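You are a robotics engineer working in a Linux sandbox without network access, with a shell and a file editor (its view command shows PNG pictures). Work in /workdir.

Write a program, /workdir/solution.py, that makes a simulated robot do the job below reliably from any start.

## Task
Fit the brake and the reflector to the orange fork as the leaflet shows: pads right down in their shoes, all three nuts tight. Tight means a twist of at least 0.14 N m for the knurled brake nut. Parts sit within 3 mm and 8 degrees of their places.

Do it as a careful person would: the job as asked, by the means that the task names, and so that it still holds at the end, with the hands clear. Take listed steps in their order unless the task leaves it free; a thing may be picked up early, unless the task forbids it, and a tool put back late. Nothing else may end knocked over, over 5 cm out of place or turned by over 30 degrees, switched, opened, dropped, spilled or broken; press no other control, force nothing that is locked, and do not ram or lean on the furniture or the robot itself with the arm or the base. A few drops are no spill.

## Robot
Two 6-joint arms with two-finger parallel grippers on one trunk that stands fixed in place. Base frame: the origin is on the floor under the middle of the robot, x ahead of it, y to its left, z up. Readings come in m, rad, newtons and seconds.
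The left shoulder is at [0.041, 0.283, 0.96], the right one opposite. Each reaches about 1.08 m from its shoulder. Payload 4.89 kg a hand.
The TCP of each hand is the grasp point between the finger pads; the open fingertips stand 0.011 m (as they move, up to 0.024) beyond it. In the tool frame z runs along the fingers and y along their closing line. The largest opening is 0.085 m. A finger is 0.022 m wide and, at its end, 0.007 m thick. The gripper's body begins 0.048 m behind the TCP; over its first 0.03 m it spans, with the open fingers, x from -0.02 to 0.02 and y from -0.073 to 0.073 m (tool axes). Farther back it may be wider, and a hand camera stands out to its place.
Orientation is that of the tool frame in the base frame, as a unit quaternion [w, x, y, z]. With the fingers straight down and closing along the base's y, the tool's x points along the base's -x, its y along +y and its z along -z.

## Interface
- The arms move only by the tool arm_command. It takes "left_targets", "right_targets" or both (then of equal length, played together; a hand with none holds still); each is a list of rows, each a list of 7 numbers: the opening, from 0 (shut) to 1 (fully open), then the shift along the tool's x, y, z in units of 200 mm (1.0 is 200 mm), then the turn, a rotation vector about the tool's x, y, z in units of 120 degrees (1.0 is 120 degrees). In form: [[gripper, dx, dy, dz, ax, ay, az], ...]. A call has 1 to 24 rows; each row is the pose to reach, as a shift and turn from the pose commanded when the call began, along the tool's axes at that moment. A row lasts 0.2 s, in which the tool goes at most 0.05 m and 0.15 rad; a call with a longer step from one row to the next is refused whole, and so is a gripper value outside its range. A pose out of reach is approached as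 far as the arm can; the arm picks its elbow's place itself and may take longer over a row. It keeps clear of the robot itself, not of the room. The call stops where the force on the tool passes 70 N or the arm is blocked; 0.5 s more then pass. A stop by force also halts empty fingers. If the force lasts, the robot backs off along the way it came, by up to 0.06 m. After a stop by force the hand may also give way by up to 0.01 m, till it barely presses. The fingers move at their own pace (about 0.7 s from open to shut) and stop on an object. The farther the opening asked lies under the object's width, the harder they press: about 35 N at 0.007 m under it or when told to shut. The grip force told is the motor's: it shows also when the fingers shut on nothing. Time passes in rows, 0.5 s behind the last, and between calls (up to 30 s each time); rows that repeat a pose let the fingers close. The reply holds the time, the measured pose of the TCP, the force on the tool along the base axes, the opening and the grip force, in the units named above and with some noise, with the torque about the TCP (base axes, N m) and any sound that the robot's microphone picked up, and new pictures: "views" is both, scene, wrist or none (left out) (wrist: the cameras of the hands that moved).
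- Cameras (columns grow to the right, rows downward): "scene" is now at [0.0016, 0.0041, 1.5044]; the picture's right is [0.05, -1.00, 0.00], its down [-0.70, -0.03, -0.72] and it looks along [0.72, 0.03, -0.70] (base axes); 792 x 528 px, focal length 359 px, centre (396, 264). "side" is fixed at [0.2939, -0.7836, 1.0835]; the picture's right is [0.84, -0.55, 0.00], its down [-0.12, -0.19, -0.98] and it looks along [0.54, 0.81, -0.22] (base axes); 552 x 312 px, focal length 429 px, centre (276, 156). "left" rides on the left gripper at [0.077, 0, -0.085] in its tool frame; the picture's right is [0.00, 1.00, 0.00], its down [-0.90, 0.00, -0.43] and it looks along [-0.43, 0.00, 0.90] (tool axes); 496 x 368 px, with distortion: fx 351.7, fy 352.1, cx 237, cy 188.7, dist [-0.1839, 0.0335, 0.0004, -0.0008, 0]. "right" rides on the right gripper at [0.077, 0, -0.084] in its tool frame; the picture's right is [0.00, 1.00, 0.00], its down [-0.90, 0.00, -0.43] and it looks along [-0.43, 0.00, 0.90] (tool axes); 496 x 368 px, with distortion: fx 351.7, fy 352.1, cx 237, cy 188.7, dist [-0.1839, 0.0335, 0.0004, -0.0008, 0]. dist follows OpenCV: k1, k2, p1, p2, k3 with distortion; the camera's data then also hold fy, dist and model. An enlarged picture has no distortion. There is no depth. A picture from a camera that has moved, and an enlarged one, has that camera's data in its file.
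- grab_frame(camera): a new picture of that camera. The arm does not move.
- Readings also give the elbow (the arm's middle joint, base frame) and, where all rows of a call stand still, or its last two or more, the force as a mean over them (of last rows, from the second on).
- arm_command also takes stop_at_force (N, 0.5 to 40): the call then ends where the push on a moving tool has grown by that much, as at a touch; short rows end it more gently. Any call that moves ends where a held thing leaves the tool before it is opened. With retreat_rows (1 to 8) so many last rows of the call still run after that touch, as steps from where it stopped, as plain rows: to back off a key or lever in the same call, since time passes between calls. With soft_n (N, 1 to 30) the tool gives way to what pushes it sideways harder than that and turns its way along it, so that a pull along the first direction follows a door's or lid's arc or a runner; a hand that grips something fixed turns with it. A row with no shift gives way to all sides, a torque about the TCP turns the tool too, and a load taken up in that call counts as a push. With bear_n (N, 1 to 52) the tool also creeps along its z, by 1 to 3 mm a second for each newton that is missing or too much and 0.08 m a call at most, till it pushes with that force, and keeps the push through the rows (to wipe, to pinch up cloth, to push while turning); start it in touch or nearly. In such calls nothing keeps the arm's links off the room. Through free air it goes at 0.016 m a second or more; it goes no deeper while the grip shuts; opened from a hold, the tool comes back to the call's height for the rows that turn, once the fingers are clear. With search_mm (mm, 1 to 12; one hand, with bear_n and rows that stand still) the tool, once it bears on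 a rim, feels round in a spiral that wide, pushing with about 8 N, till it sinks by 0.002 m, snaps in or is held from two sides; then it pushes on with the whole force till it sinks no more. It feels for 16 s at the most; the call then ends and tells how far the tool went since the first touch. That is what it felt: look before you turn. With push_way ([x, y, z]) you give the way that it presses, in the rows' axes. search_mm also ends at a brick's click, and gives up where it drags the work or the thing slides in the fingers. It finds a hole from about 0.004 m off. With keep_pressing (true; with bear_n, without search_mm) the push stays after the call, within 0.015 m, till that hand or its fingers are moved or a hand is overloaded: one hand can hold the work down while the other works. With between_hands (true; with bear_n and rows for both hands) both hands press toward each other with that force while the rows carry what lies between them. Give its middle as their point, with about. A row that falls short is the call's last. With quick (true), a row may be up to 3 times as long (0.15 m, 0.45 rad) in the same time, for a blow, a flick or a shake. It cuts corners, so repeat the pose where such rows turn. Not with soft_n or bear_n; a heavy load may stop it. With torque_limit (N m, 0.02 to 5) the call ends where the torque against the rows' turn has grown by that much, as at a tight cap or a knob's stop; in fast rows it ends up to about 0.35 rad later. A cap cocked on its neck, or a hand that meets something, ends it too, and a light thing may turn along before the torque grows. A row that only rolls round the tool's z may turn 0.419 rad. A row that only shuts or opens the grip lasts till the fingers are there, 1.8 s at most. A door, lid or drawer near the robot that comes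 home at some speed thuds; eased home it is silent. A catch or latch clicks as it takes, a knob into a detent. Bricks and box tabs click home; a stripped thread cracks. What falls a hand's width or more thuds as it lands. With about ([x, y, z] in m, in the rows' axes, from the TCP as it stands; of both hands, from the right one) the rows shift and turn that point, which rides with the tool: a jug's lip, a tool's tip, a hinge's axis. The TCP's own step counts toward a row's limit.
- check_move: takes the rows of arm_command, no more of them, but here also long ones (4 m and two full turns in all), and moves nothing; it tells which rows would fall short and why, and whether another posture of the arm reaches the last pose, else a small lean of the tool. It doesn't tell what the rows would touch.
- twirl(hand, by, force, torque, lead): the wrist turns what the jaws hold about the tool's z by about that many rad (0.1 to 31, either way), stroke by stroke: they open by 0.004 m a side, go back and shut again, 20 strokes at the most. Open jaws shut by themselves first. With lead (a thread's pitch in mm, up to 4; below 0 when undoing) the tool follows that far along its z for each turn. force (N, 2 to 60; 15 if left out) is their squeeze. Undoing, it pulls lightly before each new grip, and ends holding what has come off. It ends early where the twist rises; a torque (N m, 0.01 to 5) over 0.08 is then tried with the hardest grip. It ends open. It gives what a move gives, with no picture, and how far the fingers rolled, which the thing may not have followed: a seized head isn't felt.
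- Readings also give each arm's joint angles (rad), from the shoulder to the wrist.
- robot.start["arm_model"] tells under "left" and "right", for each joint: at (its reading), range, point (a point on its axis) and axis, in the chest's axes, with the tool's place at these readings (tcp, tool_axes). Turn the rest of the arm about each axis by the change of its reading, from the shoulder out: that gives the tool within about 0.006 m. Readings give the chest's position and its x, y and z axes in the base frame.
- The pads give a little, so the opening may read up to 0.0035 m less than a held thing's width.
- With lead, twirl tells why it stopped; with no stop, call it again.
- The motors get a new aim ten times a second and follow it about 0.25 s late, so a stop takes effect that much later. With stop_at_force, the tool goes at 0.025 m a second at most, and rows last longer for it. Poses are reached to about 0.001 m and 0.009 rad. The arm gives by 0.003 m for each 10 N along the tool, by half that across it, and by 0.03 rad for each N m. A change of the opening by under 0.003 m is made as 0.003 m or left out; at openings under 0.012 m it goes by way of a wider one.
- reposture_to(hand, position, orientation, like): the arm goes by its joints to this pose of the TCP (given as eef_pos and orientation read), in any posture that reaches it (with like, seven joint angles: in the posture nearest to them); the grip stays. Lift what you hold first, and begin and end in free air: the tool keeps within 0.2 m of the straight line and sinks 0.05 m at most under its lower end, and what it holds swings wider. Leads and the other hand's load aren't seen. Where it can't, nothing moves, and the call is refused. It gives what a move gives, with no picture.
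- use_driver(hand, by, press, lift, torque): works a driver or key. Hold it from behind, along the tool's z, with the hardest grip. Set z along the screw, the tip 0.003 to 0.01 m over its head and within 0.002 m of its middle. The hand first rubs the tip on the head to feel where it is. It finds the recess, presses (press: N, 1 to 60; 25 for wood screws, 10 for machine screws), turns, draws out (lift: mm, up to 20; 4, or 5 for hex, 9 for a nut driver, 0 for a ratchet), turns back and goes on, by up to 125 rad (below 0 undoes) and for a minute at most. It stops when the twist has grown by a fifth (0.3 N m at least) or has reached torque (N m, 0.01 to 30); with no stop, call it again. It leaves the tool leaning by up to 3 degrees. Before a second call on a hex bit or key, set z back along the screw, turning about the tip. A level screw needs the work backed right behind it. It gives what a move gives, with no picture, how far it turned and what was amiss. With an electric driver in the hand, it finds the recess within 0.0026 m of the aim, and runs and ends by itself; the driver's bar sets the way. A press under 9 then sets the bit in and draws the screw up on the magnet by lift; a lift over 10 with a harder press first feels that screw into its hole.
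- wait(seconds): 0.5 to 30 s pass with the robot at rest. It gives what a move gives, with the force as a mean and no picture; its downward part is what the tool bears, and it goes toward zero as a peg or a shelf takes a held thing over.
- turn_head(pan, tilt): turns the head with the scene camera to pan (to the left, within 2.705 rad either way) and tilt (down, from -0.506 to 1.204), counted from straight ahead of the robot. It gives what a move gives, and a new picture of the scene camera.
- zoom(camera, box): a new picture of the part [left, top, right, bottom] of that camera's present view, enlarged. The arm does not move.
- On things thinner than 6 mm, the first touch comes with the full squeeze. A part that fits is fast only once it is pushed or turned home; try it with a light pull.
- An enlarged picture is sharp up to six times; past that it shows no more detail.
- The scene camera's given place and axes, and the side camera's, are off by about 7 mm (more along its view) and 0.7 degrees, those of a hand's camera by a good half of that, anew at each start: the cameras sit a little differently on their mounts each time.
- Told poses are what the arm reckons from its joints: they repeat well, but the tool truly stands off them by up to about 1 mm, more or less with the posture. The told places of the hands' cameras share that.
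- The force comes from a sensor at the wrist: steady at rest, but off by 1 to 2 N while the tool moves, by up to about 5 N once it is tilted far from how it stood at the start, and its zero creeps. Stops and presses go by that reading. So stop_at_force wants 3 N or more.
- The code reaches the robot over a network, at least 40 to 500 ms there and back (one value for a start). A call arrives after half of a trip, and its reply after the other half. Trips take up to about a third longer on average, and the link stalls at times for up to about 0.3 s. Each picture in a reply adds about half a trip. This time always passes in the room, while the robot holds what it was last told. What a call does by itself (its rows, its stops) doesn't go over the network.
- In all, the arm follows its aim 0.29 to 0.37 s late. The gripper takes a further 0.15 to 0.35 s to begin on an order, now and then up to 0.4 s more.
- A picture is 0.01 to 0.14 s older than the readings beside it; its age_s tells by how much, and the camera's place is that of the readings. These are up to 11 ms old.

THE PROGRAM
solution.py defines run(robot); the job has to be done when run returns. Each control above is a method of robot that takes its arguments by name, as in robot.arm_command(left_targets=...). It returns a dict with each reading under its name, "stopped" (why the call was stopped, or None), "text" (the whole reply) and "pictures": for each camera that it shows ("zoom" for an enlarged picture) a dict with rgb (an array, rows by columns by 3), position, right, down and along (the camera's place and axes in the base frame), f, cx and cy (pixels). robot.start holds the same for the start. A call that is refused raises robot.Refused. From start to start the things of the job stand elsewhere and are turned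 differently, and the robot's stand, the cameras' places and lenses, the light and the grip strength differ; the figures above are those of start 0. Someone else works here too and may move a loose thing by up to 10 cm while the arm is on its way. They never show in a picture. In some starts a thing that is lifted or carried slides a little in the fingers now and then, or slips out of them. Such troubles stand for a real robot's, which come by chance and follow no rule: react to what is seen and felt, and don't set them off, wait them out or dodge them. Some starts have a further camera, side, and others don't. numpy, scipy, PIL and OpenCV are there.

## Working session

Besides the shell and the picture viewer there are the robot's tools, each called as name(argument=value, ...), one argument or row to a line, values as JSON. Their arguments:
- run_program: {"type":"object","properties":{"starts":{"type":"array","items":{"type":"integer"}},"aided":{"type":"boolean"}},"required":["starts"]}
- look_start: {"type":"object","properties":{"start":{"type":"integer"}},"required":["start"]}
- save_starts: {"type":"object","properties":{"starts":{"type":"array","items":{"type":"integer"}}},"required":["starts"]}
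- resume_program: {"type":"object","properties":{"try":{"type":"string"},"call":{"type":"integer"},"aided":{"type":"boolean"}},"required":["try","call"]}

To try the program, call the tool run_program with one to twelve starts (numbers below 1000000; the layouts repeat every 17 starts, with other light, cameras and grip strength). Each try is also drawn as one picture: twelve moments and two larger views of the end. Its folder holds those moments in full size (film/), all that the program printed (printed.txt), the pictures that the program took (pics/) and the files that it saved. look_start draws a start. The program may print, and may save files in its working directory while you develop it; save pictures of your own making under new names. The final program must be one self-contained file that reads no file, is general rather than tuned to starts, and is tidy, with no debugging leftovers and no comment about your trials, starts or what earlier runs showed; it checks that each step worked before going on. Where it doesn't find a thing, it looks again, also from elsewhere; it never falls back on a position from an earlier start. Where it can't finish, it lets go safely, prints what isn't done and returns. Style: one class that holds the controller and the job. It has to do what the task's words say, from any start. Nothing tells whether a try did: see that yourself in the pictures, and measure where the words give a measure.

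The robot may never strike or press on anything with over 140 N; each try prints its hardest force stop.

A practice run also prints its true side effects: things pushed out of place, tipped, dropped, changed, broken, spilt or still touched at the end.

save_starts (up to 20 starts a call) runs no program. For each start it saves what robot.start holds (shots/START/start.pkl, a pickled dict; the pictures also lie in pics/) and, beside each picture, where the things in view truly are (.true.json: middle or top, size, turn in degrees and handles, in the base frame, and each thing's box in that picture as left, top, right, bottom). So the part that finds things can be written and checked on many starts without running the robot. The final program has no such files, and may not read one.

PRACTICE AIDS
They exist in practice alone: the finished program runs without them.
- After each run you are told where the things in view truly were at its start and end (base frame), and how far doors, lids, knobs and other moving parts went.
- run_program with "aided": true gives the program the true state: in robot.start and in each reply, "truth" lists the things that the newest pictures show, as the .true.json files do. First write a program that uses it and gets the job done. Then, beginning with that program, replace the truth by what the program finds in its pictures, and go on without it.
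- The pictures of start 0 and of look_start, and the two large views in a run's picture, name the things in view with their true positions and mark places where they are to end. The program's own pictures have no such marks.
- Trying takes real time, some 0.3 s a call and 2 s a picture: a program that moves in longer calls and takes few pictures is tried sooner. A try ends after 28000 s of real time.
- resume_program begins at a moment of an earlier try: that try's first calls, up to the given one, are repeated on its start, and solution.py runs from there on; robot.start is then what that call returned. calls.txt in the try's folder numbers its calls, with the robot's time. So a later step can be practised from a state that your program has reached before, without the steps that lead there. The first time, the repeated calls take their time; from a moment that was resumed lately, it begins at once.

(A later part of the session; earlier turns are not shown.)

View /workdir/runs/021_start0/film.png

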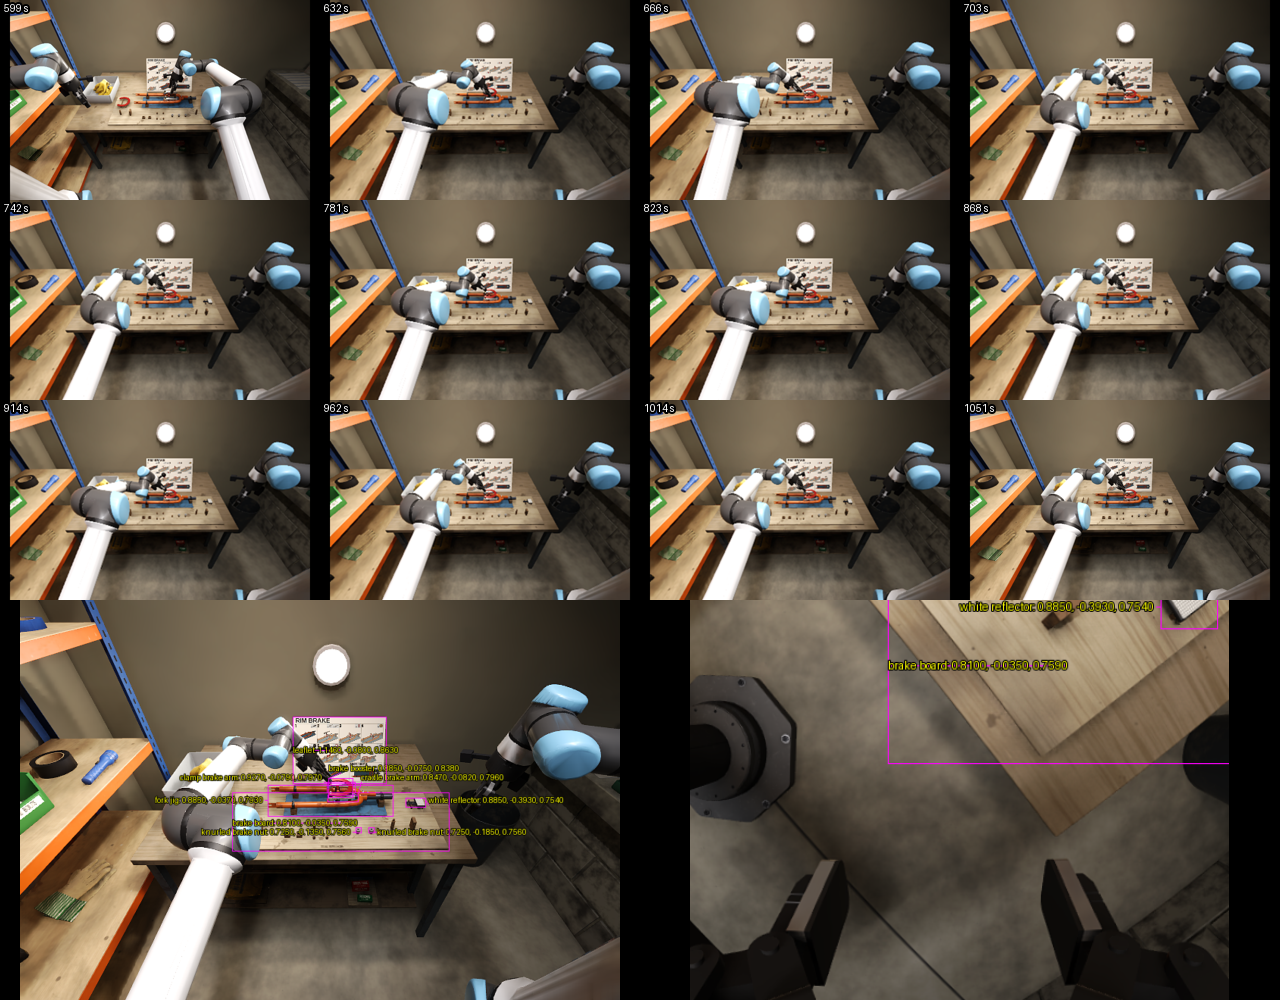

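```bash
cd /workdir
grep -il "thud\|click\|crack\|sound" runs/*/calls.txt runs/*/printed.txt | head; tail -5 runs/021_start0/calls.txt | cut -c1-300
cat > solution.py <<'E'
import time,os
def run(robot):
    t=time.time()
    for k in range(10):
        r=robot.arm_command(left_targets=[[1,0,0,0.02*(-1)**k*i/10,0,0,0] for i in range(20)])
    print('T',round(t%10000),round(time.time()%10000),r['time_s'],os.getpid(),list(r.keys()) if robot.start['right_eef_pos'][0]>.57 else '')
E
```

```text
508 1046.0 s wait
509 1047.3 s wait
510 1049.3 s arm_command
511 1050.7 s wait
512 1051.0 s zoom
```

run_program(
  starts=[0,1,2,3,4,5],
  aided=true,
)

```text
start 0: the program ran to its end; ended at 50 s after 10 calls; force stops 0; side effects: none; picture: runs/022_start0/film.png
truly, at the start (base frame, m): cradle brake arm middle [0.73, 0.344, 0.743], turned 16.0 degrees; clamp brake arm middle [0.689, -0.214, 0.745], turned -92.0 degrees; brake pad middle [0.71, 0.13, 0.769], turned -90.0 degrees; boss washer middle [0.7, 0.03, 0.752], turned -90.0 degrees; booster sleeve middle [0.755, 0.03, 0.757], turned -90.0 degrees; brake pad middle [0.71, 0.085, 0.769], turned -90.0 degrees; boss washer middle [0.7, -0.018, 0.752], turned -90.0 degrees; booster sleeve middle [0.755, -0.018, 0.757], turned -90.0 degrees; brake booster middle [0.885, 0.309, 0.753], turned -90.0 degrees; white reflector middle [0.885, -0.393, 0.754], turned -90.0 degrees; knurled brake nut middle [0.725, -0.085, 0.756], turned -90.0 degrees; knurled brake nut middle [0.725, -0.135, 0.756], turned -90.0 degrees; knurled brake nut middle [0.726, -0.185, 0.756], turned -83.0 degrees
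truly, at the end (base frame, m): cradle brake arm middle [0.73, 0.344, 0.743], turned 16.0 degrees; clamp brake arm middle [0.689, -0.214, 0.745], turned -92.0 degrees; brake pad middle [0.71, 0.13, 0.769], turned -90.0 degrees; boss washer middle [0.7, 0.03, 0.752], turned -90.0 degrees; booster sleeve middle [0.755, 0.03, 0.757], turned -90.0 degrees; brake pad middle [0.71, 0.085, 0.769], turned -90.0 degrees; boss washer middle [0.7, -0.018, 0.752], turned -90.0 degrees; booster sleeve middle [0.755, -0.018, 0.757], turned -90.0 degrees; brake booster middle [0.885, 0.309, 0.753], turned -90.0 degrees; white reflector middle [0.885, -0.393, 0.754], turned -90.0 degrees; knurled brake nut middle [0.725, -0.085, 0.756], turned -90.0 degrees; knurled brake nut middle [0.725, -0.135, 0.756], turned -90.0 degrees; knurled brake nut middle [0.726, -0.185, 0.756], turned -83.0 degrees
T 4515 4542 49.5 4248 ['stopped', 'text', 'time_s', 'left_eef_pos', 'left_orientation', 'left_wrist_force', 'left_torque', 'left_finger_gap', 'left_grasp_force', 'left_joint angles', 'left_elbow', 'right_eef_pos', 'right_orientation', 'right_wrist_force', 'right_torque', 'right_finger_gap', 'right_grasp_force', 'right_joint angles', 'right_elbow', "left joints allow a turn about the tool's z of", 'chest position', 'chest axes', 'head pan, tilt', 'truth', 'pictures']

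start 1: the program ran to its end; ended at 48 s after 10 calls; force stops 0; side effects: none; picture: runs/022_start1/film.png
truly, at the start (base frame, m): cradle brake arm middle [0.704, 0.345, 0.743], turned 90.0 degrees; clamp brake arm middle [0.773, -0.31, 0.745], turned 65.0 degrees; brake pad middle [0.71, 0.23, 0.769], turned -90.0 degrees; boss washer middle [0.7, 0.13, 0.752], turned -90.0 degrees; booster sleeve middle [0.755, 0.13, 0.757], turned -90.0 degrees; brake pad middle [0.71, 0.185, 0.769], turned -90.0 degrees; boss washer middle [0.7, 0.082, 0.752], turned -90.0 degrees; booster sleeve middle [0.755, 0.082, 0.757], turned -90.0 degrees; brake booster middle [0.885, 0.409, 0.753], turned -90.0 degrees; white reflector middle [0.885, -0.293, 0.754], turned -90.0 degrees; knurled brake nut middle [0.725, 0.015, 0.756], turned -90.0 degrees; knurled brake nut middle [0.725, -0.035, 0.756], turned -90.0 degrees; knurled brake nut middle [0.725, -0.085, 0.756], turned -90.0 degrees
truly, at the end (base frame, m): cradle brake arm middle [0.704, 0.345, 0.743], turned 90.0 degrees; clamp brake arm middle [0.773, -0.31, 0.745], turned 65.0 degrees; brake pad middle [0.71, 0.23, 0.769], turned -90.0 degrees; boss washer middle [0.7, 0.13, 0.752], turned -90.0 degrees; booster sleeve middle [0.755, 0.13, 0.757], turned -90.0 degrees; brake pad middle [0.71, 0.185, 0.769], turned -90.0 degrees; boss washer middle [0.7, 0.082, 0.752], turned -90.0 degrees; booster sleeve middle [0.755, 0.082, 0.757], turned -90.0 degrees; brake booster middle [0.885, 0.409, 0.753], turned -90.0 degrees; white reflector middle [0.885, -0.293, 0.754], turned -90.0 degrees; knurled brake nut middle [0.725, 0.015, 0.756], turned -90.0 degrees; knurled brake nut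 middle [0.725, -0.035, 0.756], turned -90.0 degrees; knurled brake nut middle [0.725, -0.085, 0.756], turned -90.0 degrees
T 4527 4553 48.3 4259 ['stopped', 'text', 'time_s', 'left_eef_pos', 'left_orientation', 'left_wrist_force', 'left_torque', 'left_finger_gap', 'left_grasp_force', 'left_joint angles', 'left_elbow', 'right_eef_pos', 'right_orientation', 'right_wrist_force', 'right_torque', 'right_finger_gap', 'right_grasp_force', 'right_joint angles', 'right_elbow', "left joints allow a turn about the tool's z of", 'chest position', 'chest axes', 'head pan, tilt', 'truth', 'pictures']

start 2: the program ran to its end; ended at 50 s after 10 calls; force stops 0; side effects: none; picture: runs/022_start2/film.png
truly, at the start (base frame, m): cradle brake arm middle [0.792, 0.508, 0.743], turned 44.0 degrees; clamp brake arm middle [0.712, -0.169, 0.742], turned 48.0 degrees; brake pad middle [0.76, 0.28, 0.769], turned -90.0 degrees; boss washer middle [0.75, 0.18, 0.752], turned -90.0 degrees; booster sleeve middle [0.805, 0.18, 0.757], turned -90.0 degrees; brake pad middle [0.76, 0.235, 0.769], turned -90.0 degrees; boss washer middle [0.75, 0.132, 0.752], turned -90.0 degrees; booster sleeve middle [0.805, 0.132, 0.757], turned -90.0 degrees; brake booster middle [0.935, 0.459, 0.753], turned -90.0 degrees; white reflector middle [0.935, -0.243, 0.754], turned -90.0 degrees; knurled brake nut middle [0.775, 0.065, 0.756], turned -90.0 degrees; knurled brake nut middle [0.775, 0.015, 0.756], turned -90.0 degrees; knurled brake nut middle [0.775, -0.035, 0.756], turned -90.0 degrees
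truly, at the end (base frame, m): cradle brake arm middle [0.792, 0.508, 0.743], turned 44.0 degrees; clamp brake arm middle [0.712, -0.169, 0.742], turned 48.0 degrees; brake pad middle [0.76, 0.28, 0.769], turned -90.0 degrees; boss washer middle [0.75, 0.18, 0.752], turned -90.0 degrees; booster sleeve middle [0.805, 0.18, 0.757], turned -90.0 degrees; brake pad middle [0.76, 0.235, 0.769], turned -90.0 degrees; boss washer middle [0.75, 0.132, 0.752], turned -90.0 degrees; booster sleeve middle [0.805, 0.132, 0.757], turned -90.0 degrees; brake booster middle [0.935, 0.459, 0.753], turned -90.0 degrees; white reflector middle [0.935, -0.243, 0.754], turned -90.0 degrees; knurled brake nut middle [0.775, 0.065, 0.756], turned -90.0 degrees; knurled brake nut middle [0.775, 0.015, 0.756], turned -90.0 degrees; knurled brake nut middle [0.775, -0.035, 0.756], turned -90.0 degrees
T 4515 4543 50.1 4227

start 3: the program ran to its end; ended at 47 s after 10 calls; force stops 0; side effects: none; picture: runs/022_start3/film.png
truly, at the start (base frame, m): cradle brake arm middle [0.804, 0.413, 0.743], turned 159.0 degrees; clamp brake arm middle [0.715, -0.052, 0.741], turned -99.0 degrees; brake pad middle [0.76, 0.23, 0.769], turned -90.0 degrees; boss washer middle [0.75, 0.13, 0.752], turned -90.0 degrees; booster sleeve middle [0.805, 0.13, 0.757], turned -90.0 degrees; brake pad middle [0.76, 0.185, 0.769], turned -90.0 degrees; boss washer middle [0.75, 0.082, 0.752], turned -90.0 degrees; booster sleeve middle [0.805, 0.082, 0.757], turned -90.0 degrees; brake booster middle [0.935, 0.409, 0.753], turned -90.0 degrees; white reflector middle [0.935, -0.293, 0.754], turned -90.0 degrees; knurled brake nut middle [0.775, 0.015, 0.756], turned -90.0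 degrees; knurled brake nut middle [0.775, -0.035, 0.756], turned -90.0 degrees; knurled brake nut middle [0.775, -0.085, 0.756], turned -90.0 degrees; brake board middle [0.86, 0.065, 0.759], turned -90.0 degrees; fork jig middle [0.935, 0.062, 0.793], turned -90.0 degrees
truly, at the end (base frame, m): cradle brake arm middle [0.804, 0.413, 0.743], turned 159.0 degrees; clamp brake arm middle [0.715, -0.052, 0.741], turned -99.0 degrees; brake pad middle [0.76, 0.23, 0.769], turned -90.0 degrees; boss washer middle [0.75, 0.13, 0.752], turned -90.0 degrees; booster sleeve middle [0.805, 0.13, 0.757], turned -90.0 degrees; brake pad middle [0.76, 0.185, 0.769], turned -90.0 degrees; boss washer middle [0.75, 0.082, 0.752], turned -90.0 degrees; booster sleeve middle [0.805, 0.082, 0.757], turned -90.0 degrees; brake booster middle [0.935, 0.409, 0.753], turned -90.0 degrees; white reflector middle [0.935, -0.293, 0.754], turned -90.0 degrees; knurled brake nut middle [0.775, 0.015, 0.756], turned -90.0 degrees; knurled brake nut middle [0.775, -0.035, 0.756], turned -90.0 degrees; knurled brake nut middle [0.775, -0.085, 0.756], turned -90.0 degrees; brake board middle [0.86, 0.065, 0.759], turned -90.0 degrees; fork jig middle [0.935, 0.062, 0.793], turned -90.0 degrees
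T 4515 4541 47.0 4243 ['stopped', 'text', 'time_s', 'left_eef_pos', 'left_orientation', 'left_wrist_force', 'left_torque', 'left_finger_gap', 'left_grasp_force', 'left_joint angles', 'left_elbow', 'right_eef_pos', 'right_orientation', 'right_wrist_force', 'right_torque', 'right_finger_gap', 'right_grasp_force', 'right_joint angles', 'right_elbow', "left joints allow a turn about the tool's z of", 'chest position', 'chest axes', 'head pan, tilt', 'truth', 'pictures']

start 4: the program ran to its end; ended at 48 s after 10 calls; force stops 0; side effects: none; picture: runs/022_start4/film.png
truly, at the start (base frame, m): cradle brake arm middle [0.727, 0.475, 0.741], turned -132.0 degrees; clamp brake arm middle [0.805, -0.233, 0.745], turned 22.0 degrees; brake pad middle [0.76, 0.28, 0.769], turned -90.0 degrees; boss washer middle [0.75, 0.18, 0.752], turned -90.0 degrees; booster sleeve middle [0.805, 0.18, 0.757], turned -90.0 degrees; brake pad middle [0.76, 0.235, 0.769], turned -90.0 degrees; boss washer middle [0.75, 0.132, 0.752], turned -90.0 degrees; booster sleeve middle [0.805, 0.132, 0.757], turned -90.0 degrees; brake booster middle [0.935, 0.459, 0.753], turned -90.0 degrees; white reflector middle [0.935, -0.243, 0.754], turned -90.0 degrees; knurled brake nut middle [0.775, 0.065, 0.756], turned -90.0 degrees; knurled brake nut middle [0.775, 0.015, 0.756], turned -90.0 degrees; knurled brake nut middle [0.775, -0.035, 0.756], turned -90.0 degrees; brake board middle [0.86, 0.115, 0.759], turned -90.0 degrees
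truly, at the end (base frame, m): cradle brake arm middle [0.727, 0.475, 0.741], turned -132.0 degrees; clamp brake arm middle [0.805, -0.233, 0.745], turned 22.0 degrees; brake pad middle [0.76, 0.28, 0.769], turned -90.0 degrees; boss washer middle [0.75, 0.18, 0.752], turned -90.0 degrees; booster sleeve middle [0.805, 0.18, 0.757], turned -90.0 degrees; brake pad middle [0.76, 0.235, 0.769], turned -90.0 degrees; boss washer middle [0.75, 0.132, 0.752], turned -90.0 degrees; booster sleeve middle [0.805, 0.132, 0.757], turned -90.0 degrees; brake booster middle [0.935, 0.459, 0.753], turned -90.0 degrees; white reflector middle [0.935, -0.243, 0.754], turned -90.0 degrees; knurled brake nut middle [0.775, 0.065, 0.756], turned -90.0 degrees; knurled brake nut middle [0.775, 0.015, 0.756], turned -90.0 degrees; knurled brake nut middle [0.775, -0.035, 0.756], turned -90.0 degrees; brake board middle [0.86, 0.115, 0.759], turned -90.0 degrees
T 4515 4542 47.9 4251 ['stopped', 'text', 'time_s', 'left_eef_pos', 'left_orientation', 'left_wrist_force', 'left_torque', 'left_finger_gap', 'left_grasp_force', 'left_joint angles', 'left_elbow', 'right_eef_pos', 'right_orientation', 'right_wrist_force', 'right_torque', 'right_finger_gap', 'right_grasp_force', 'right_joint angles', 'right_elbow', "left joints allow a turn about the tool's z of", 'chest position', 'chest axes', 'head pan, tilt', 'truth', 'pictures']

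start 5: the program ran to its end; ended at 47 s after 10 calls; force stops 0; side effects: none; picture: runs/022_start5/film.png
truly, at the start (base frame, m): cradle brake arm middle [0.76, 0.319, 0.743], turned 78.0 degrees; clamp brake arm middle [0.861, -0.406, 0.738], turned 100.0 degrees; brake pad middle [0.76, 0.18, 0.769], turned -90.0 degrees; boss washer middle [0.75, 0.08, 0.752], turned -90.0 degrees; booster sleeve middle [0.805, 0.08, 0.757], turned -90.0 degrees; brake pad middle [0.76, 0.135, 0.769], turned -90.0 degrees; boss washer middle [0.75, 0.032, 0.752], turned -90.0 degrees; booster sleeve middle [0.805, 0.032, 0.757], turned -90.0 degrees; brake booster middle [0.935, 0.359, 0.753], turned -90.0 degrees; white reflector middle [0.935, -0.343, 0.754], turned -90.0 degrees; knurled brake nut middle [0.775, -0.035, 0.756], turned -90.0 degrees; knurled brake nut middle [0.775, -0.085, 0.756], turned -90.0 degrees; knurled brake nut middle [0.775, -0.135, 0.756], turned -90.0 degrees
truly, at the end (base frame, m): cradle brake arm middle [0.76, 0.319, 0.743], turned 78.0 degrees; clamp brake arm middle [0.861, -0.406, 0.738], turned 100.0 degrees; brake pad middle [0.76, 0.18, 0.769], turned -90.0 degrees; boss washer middle [0.75, 0.08, 0.752], turned -90.0 degrees; booster sleeve middle [0.805, 0.08, 0.757], turned -90.0 degrees; brake pad middle [0.76, 0.135, 0.769], turned -90.0 degrees; boss washer middle [0.75, 0.032, 0.752], turned -90.0 degrees; booster sleeve middle [0.805, 0.032, 0.757], turned -90.0 degrees; brake booster middle [0.935, 0.359, 0.753], turned -90.0 degrees; white reflector middle [0.935, -0.343, 0.754], turned -90.0 degrees; knurled brake nut middle [0.775, -0.035, 0.756], turned -90.0 degrees; knurled brake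 nut middle [0.775, -0.085, 0.756], turned -90.0 degrees; knurled brake nut middle [0.775, -0.135, 0.756], turned -90.0 degrees
T 4529 4554 47.4 4267 ['stopped', 'text', 'time_s', 'left_eef_pos', 'left_orientation', 'left_wrist_force', 'left_torque', 'left_finger_gap', 'left_grasp_force', 'left_joint angles', 'left_elbow', 'right_eef_pos', 'right_orientation', 'right_wrist_force', 'right_torque', 'right_finger_gap', 'right_grasp_force', 'right_joint angles', 'right_elbow', "left joints allow a turn about the tool's z of", 'chest position', 'chest axes', 'head pan, tilt', 'truth', 'pictures']
```

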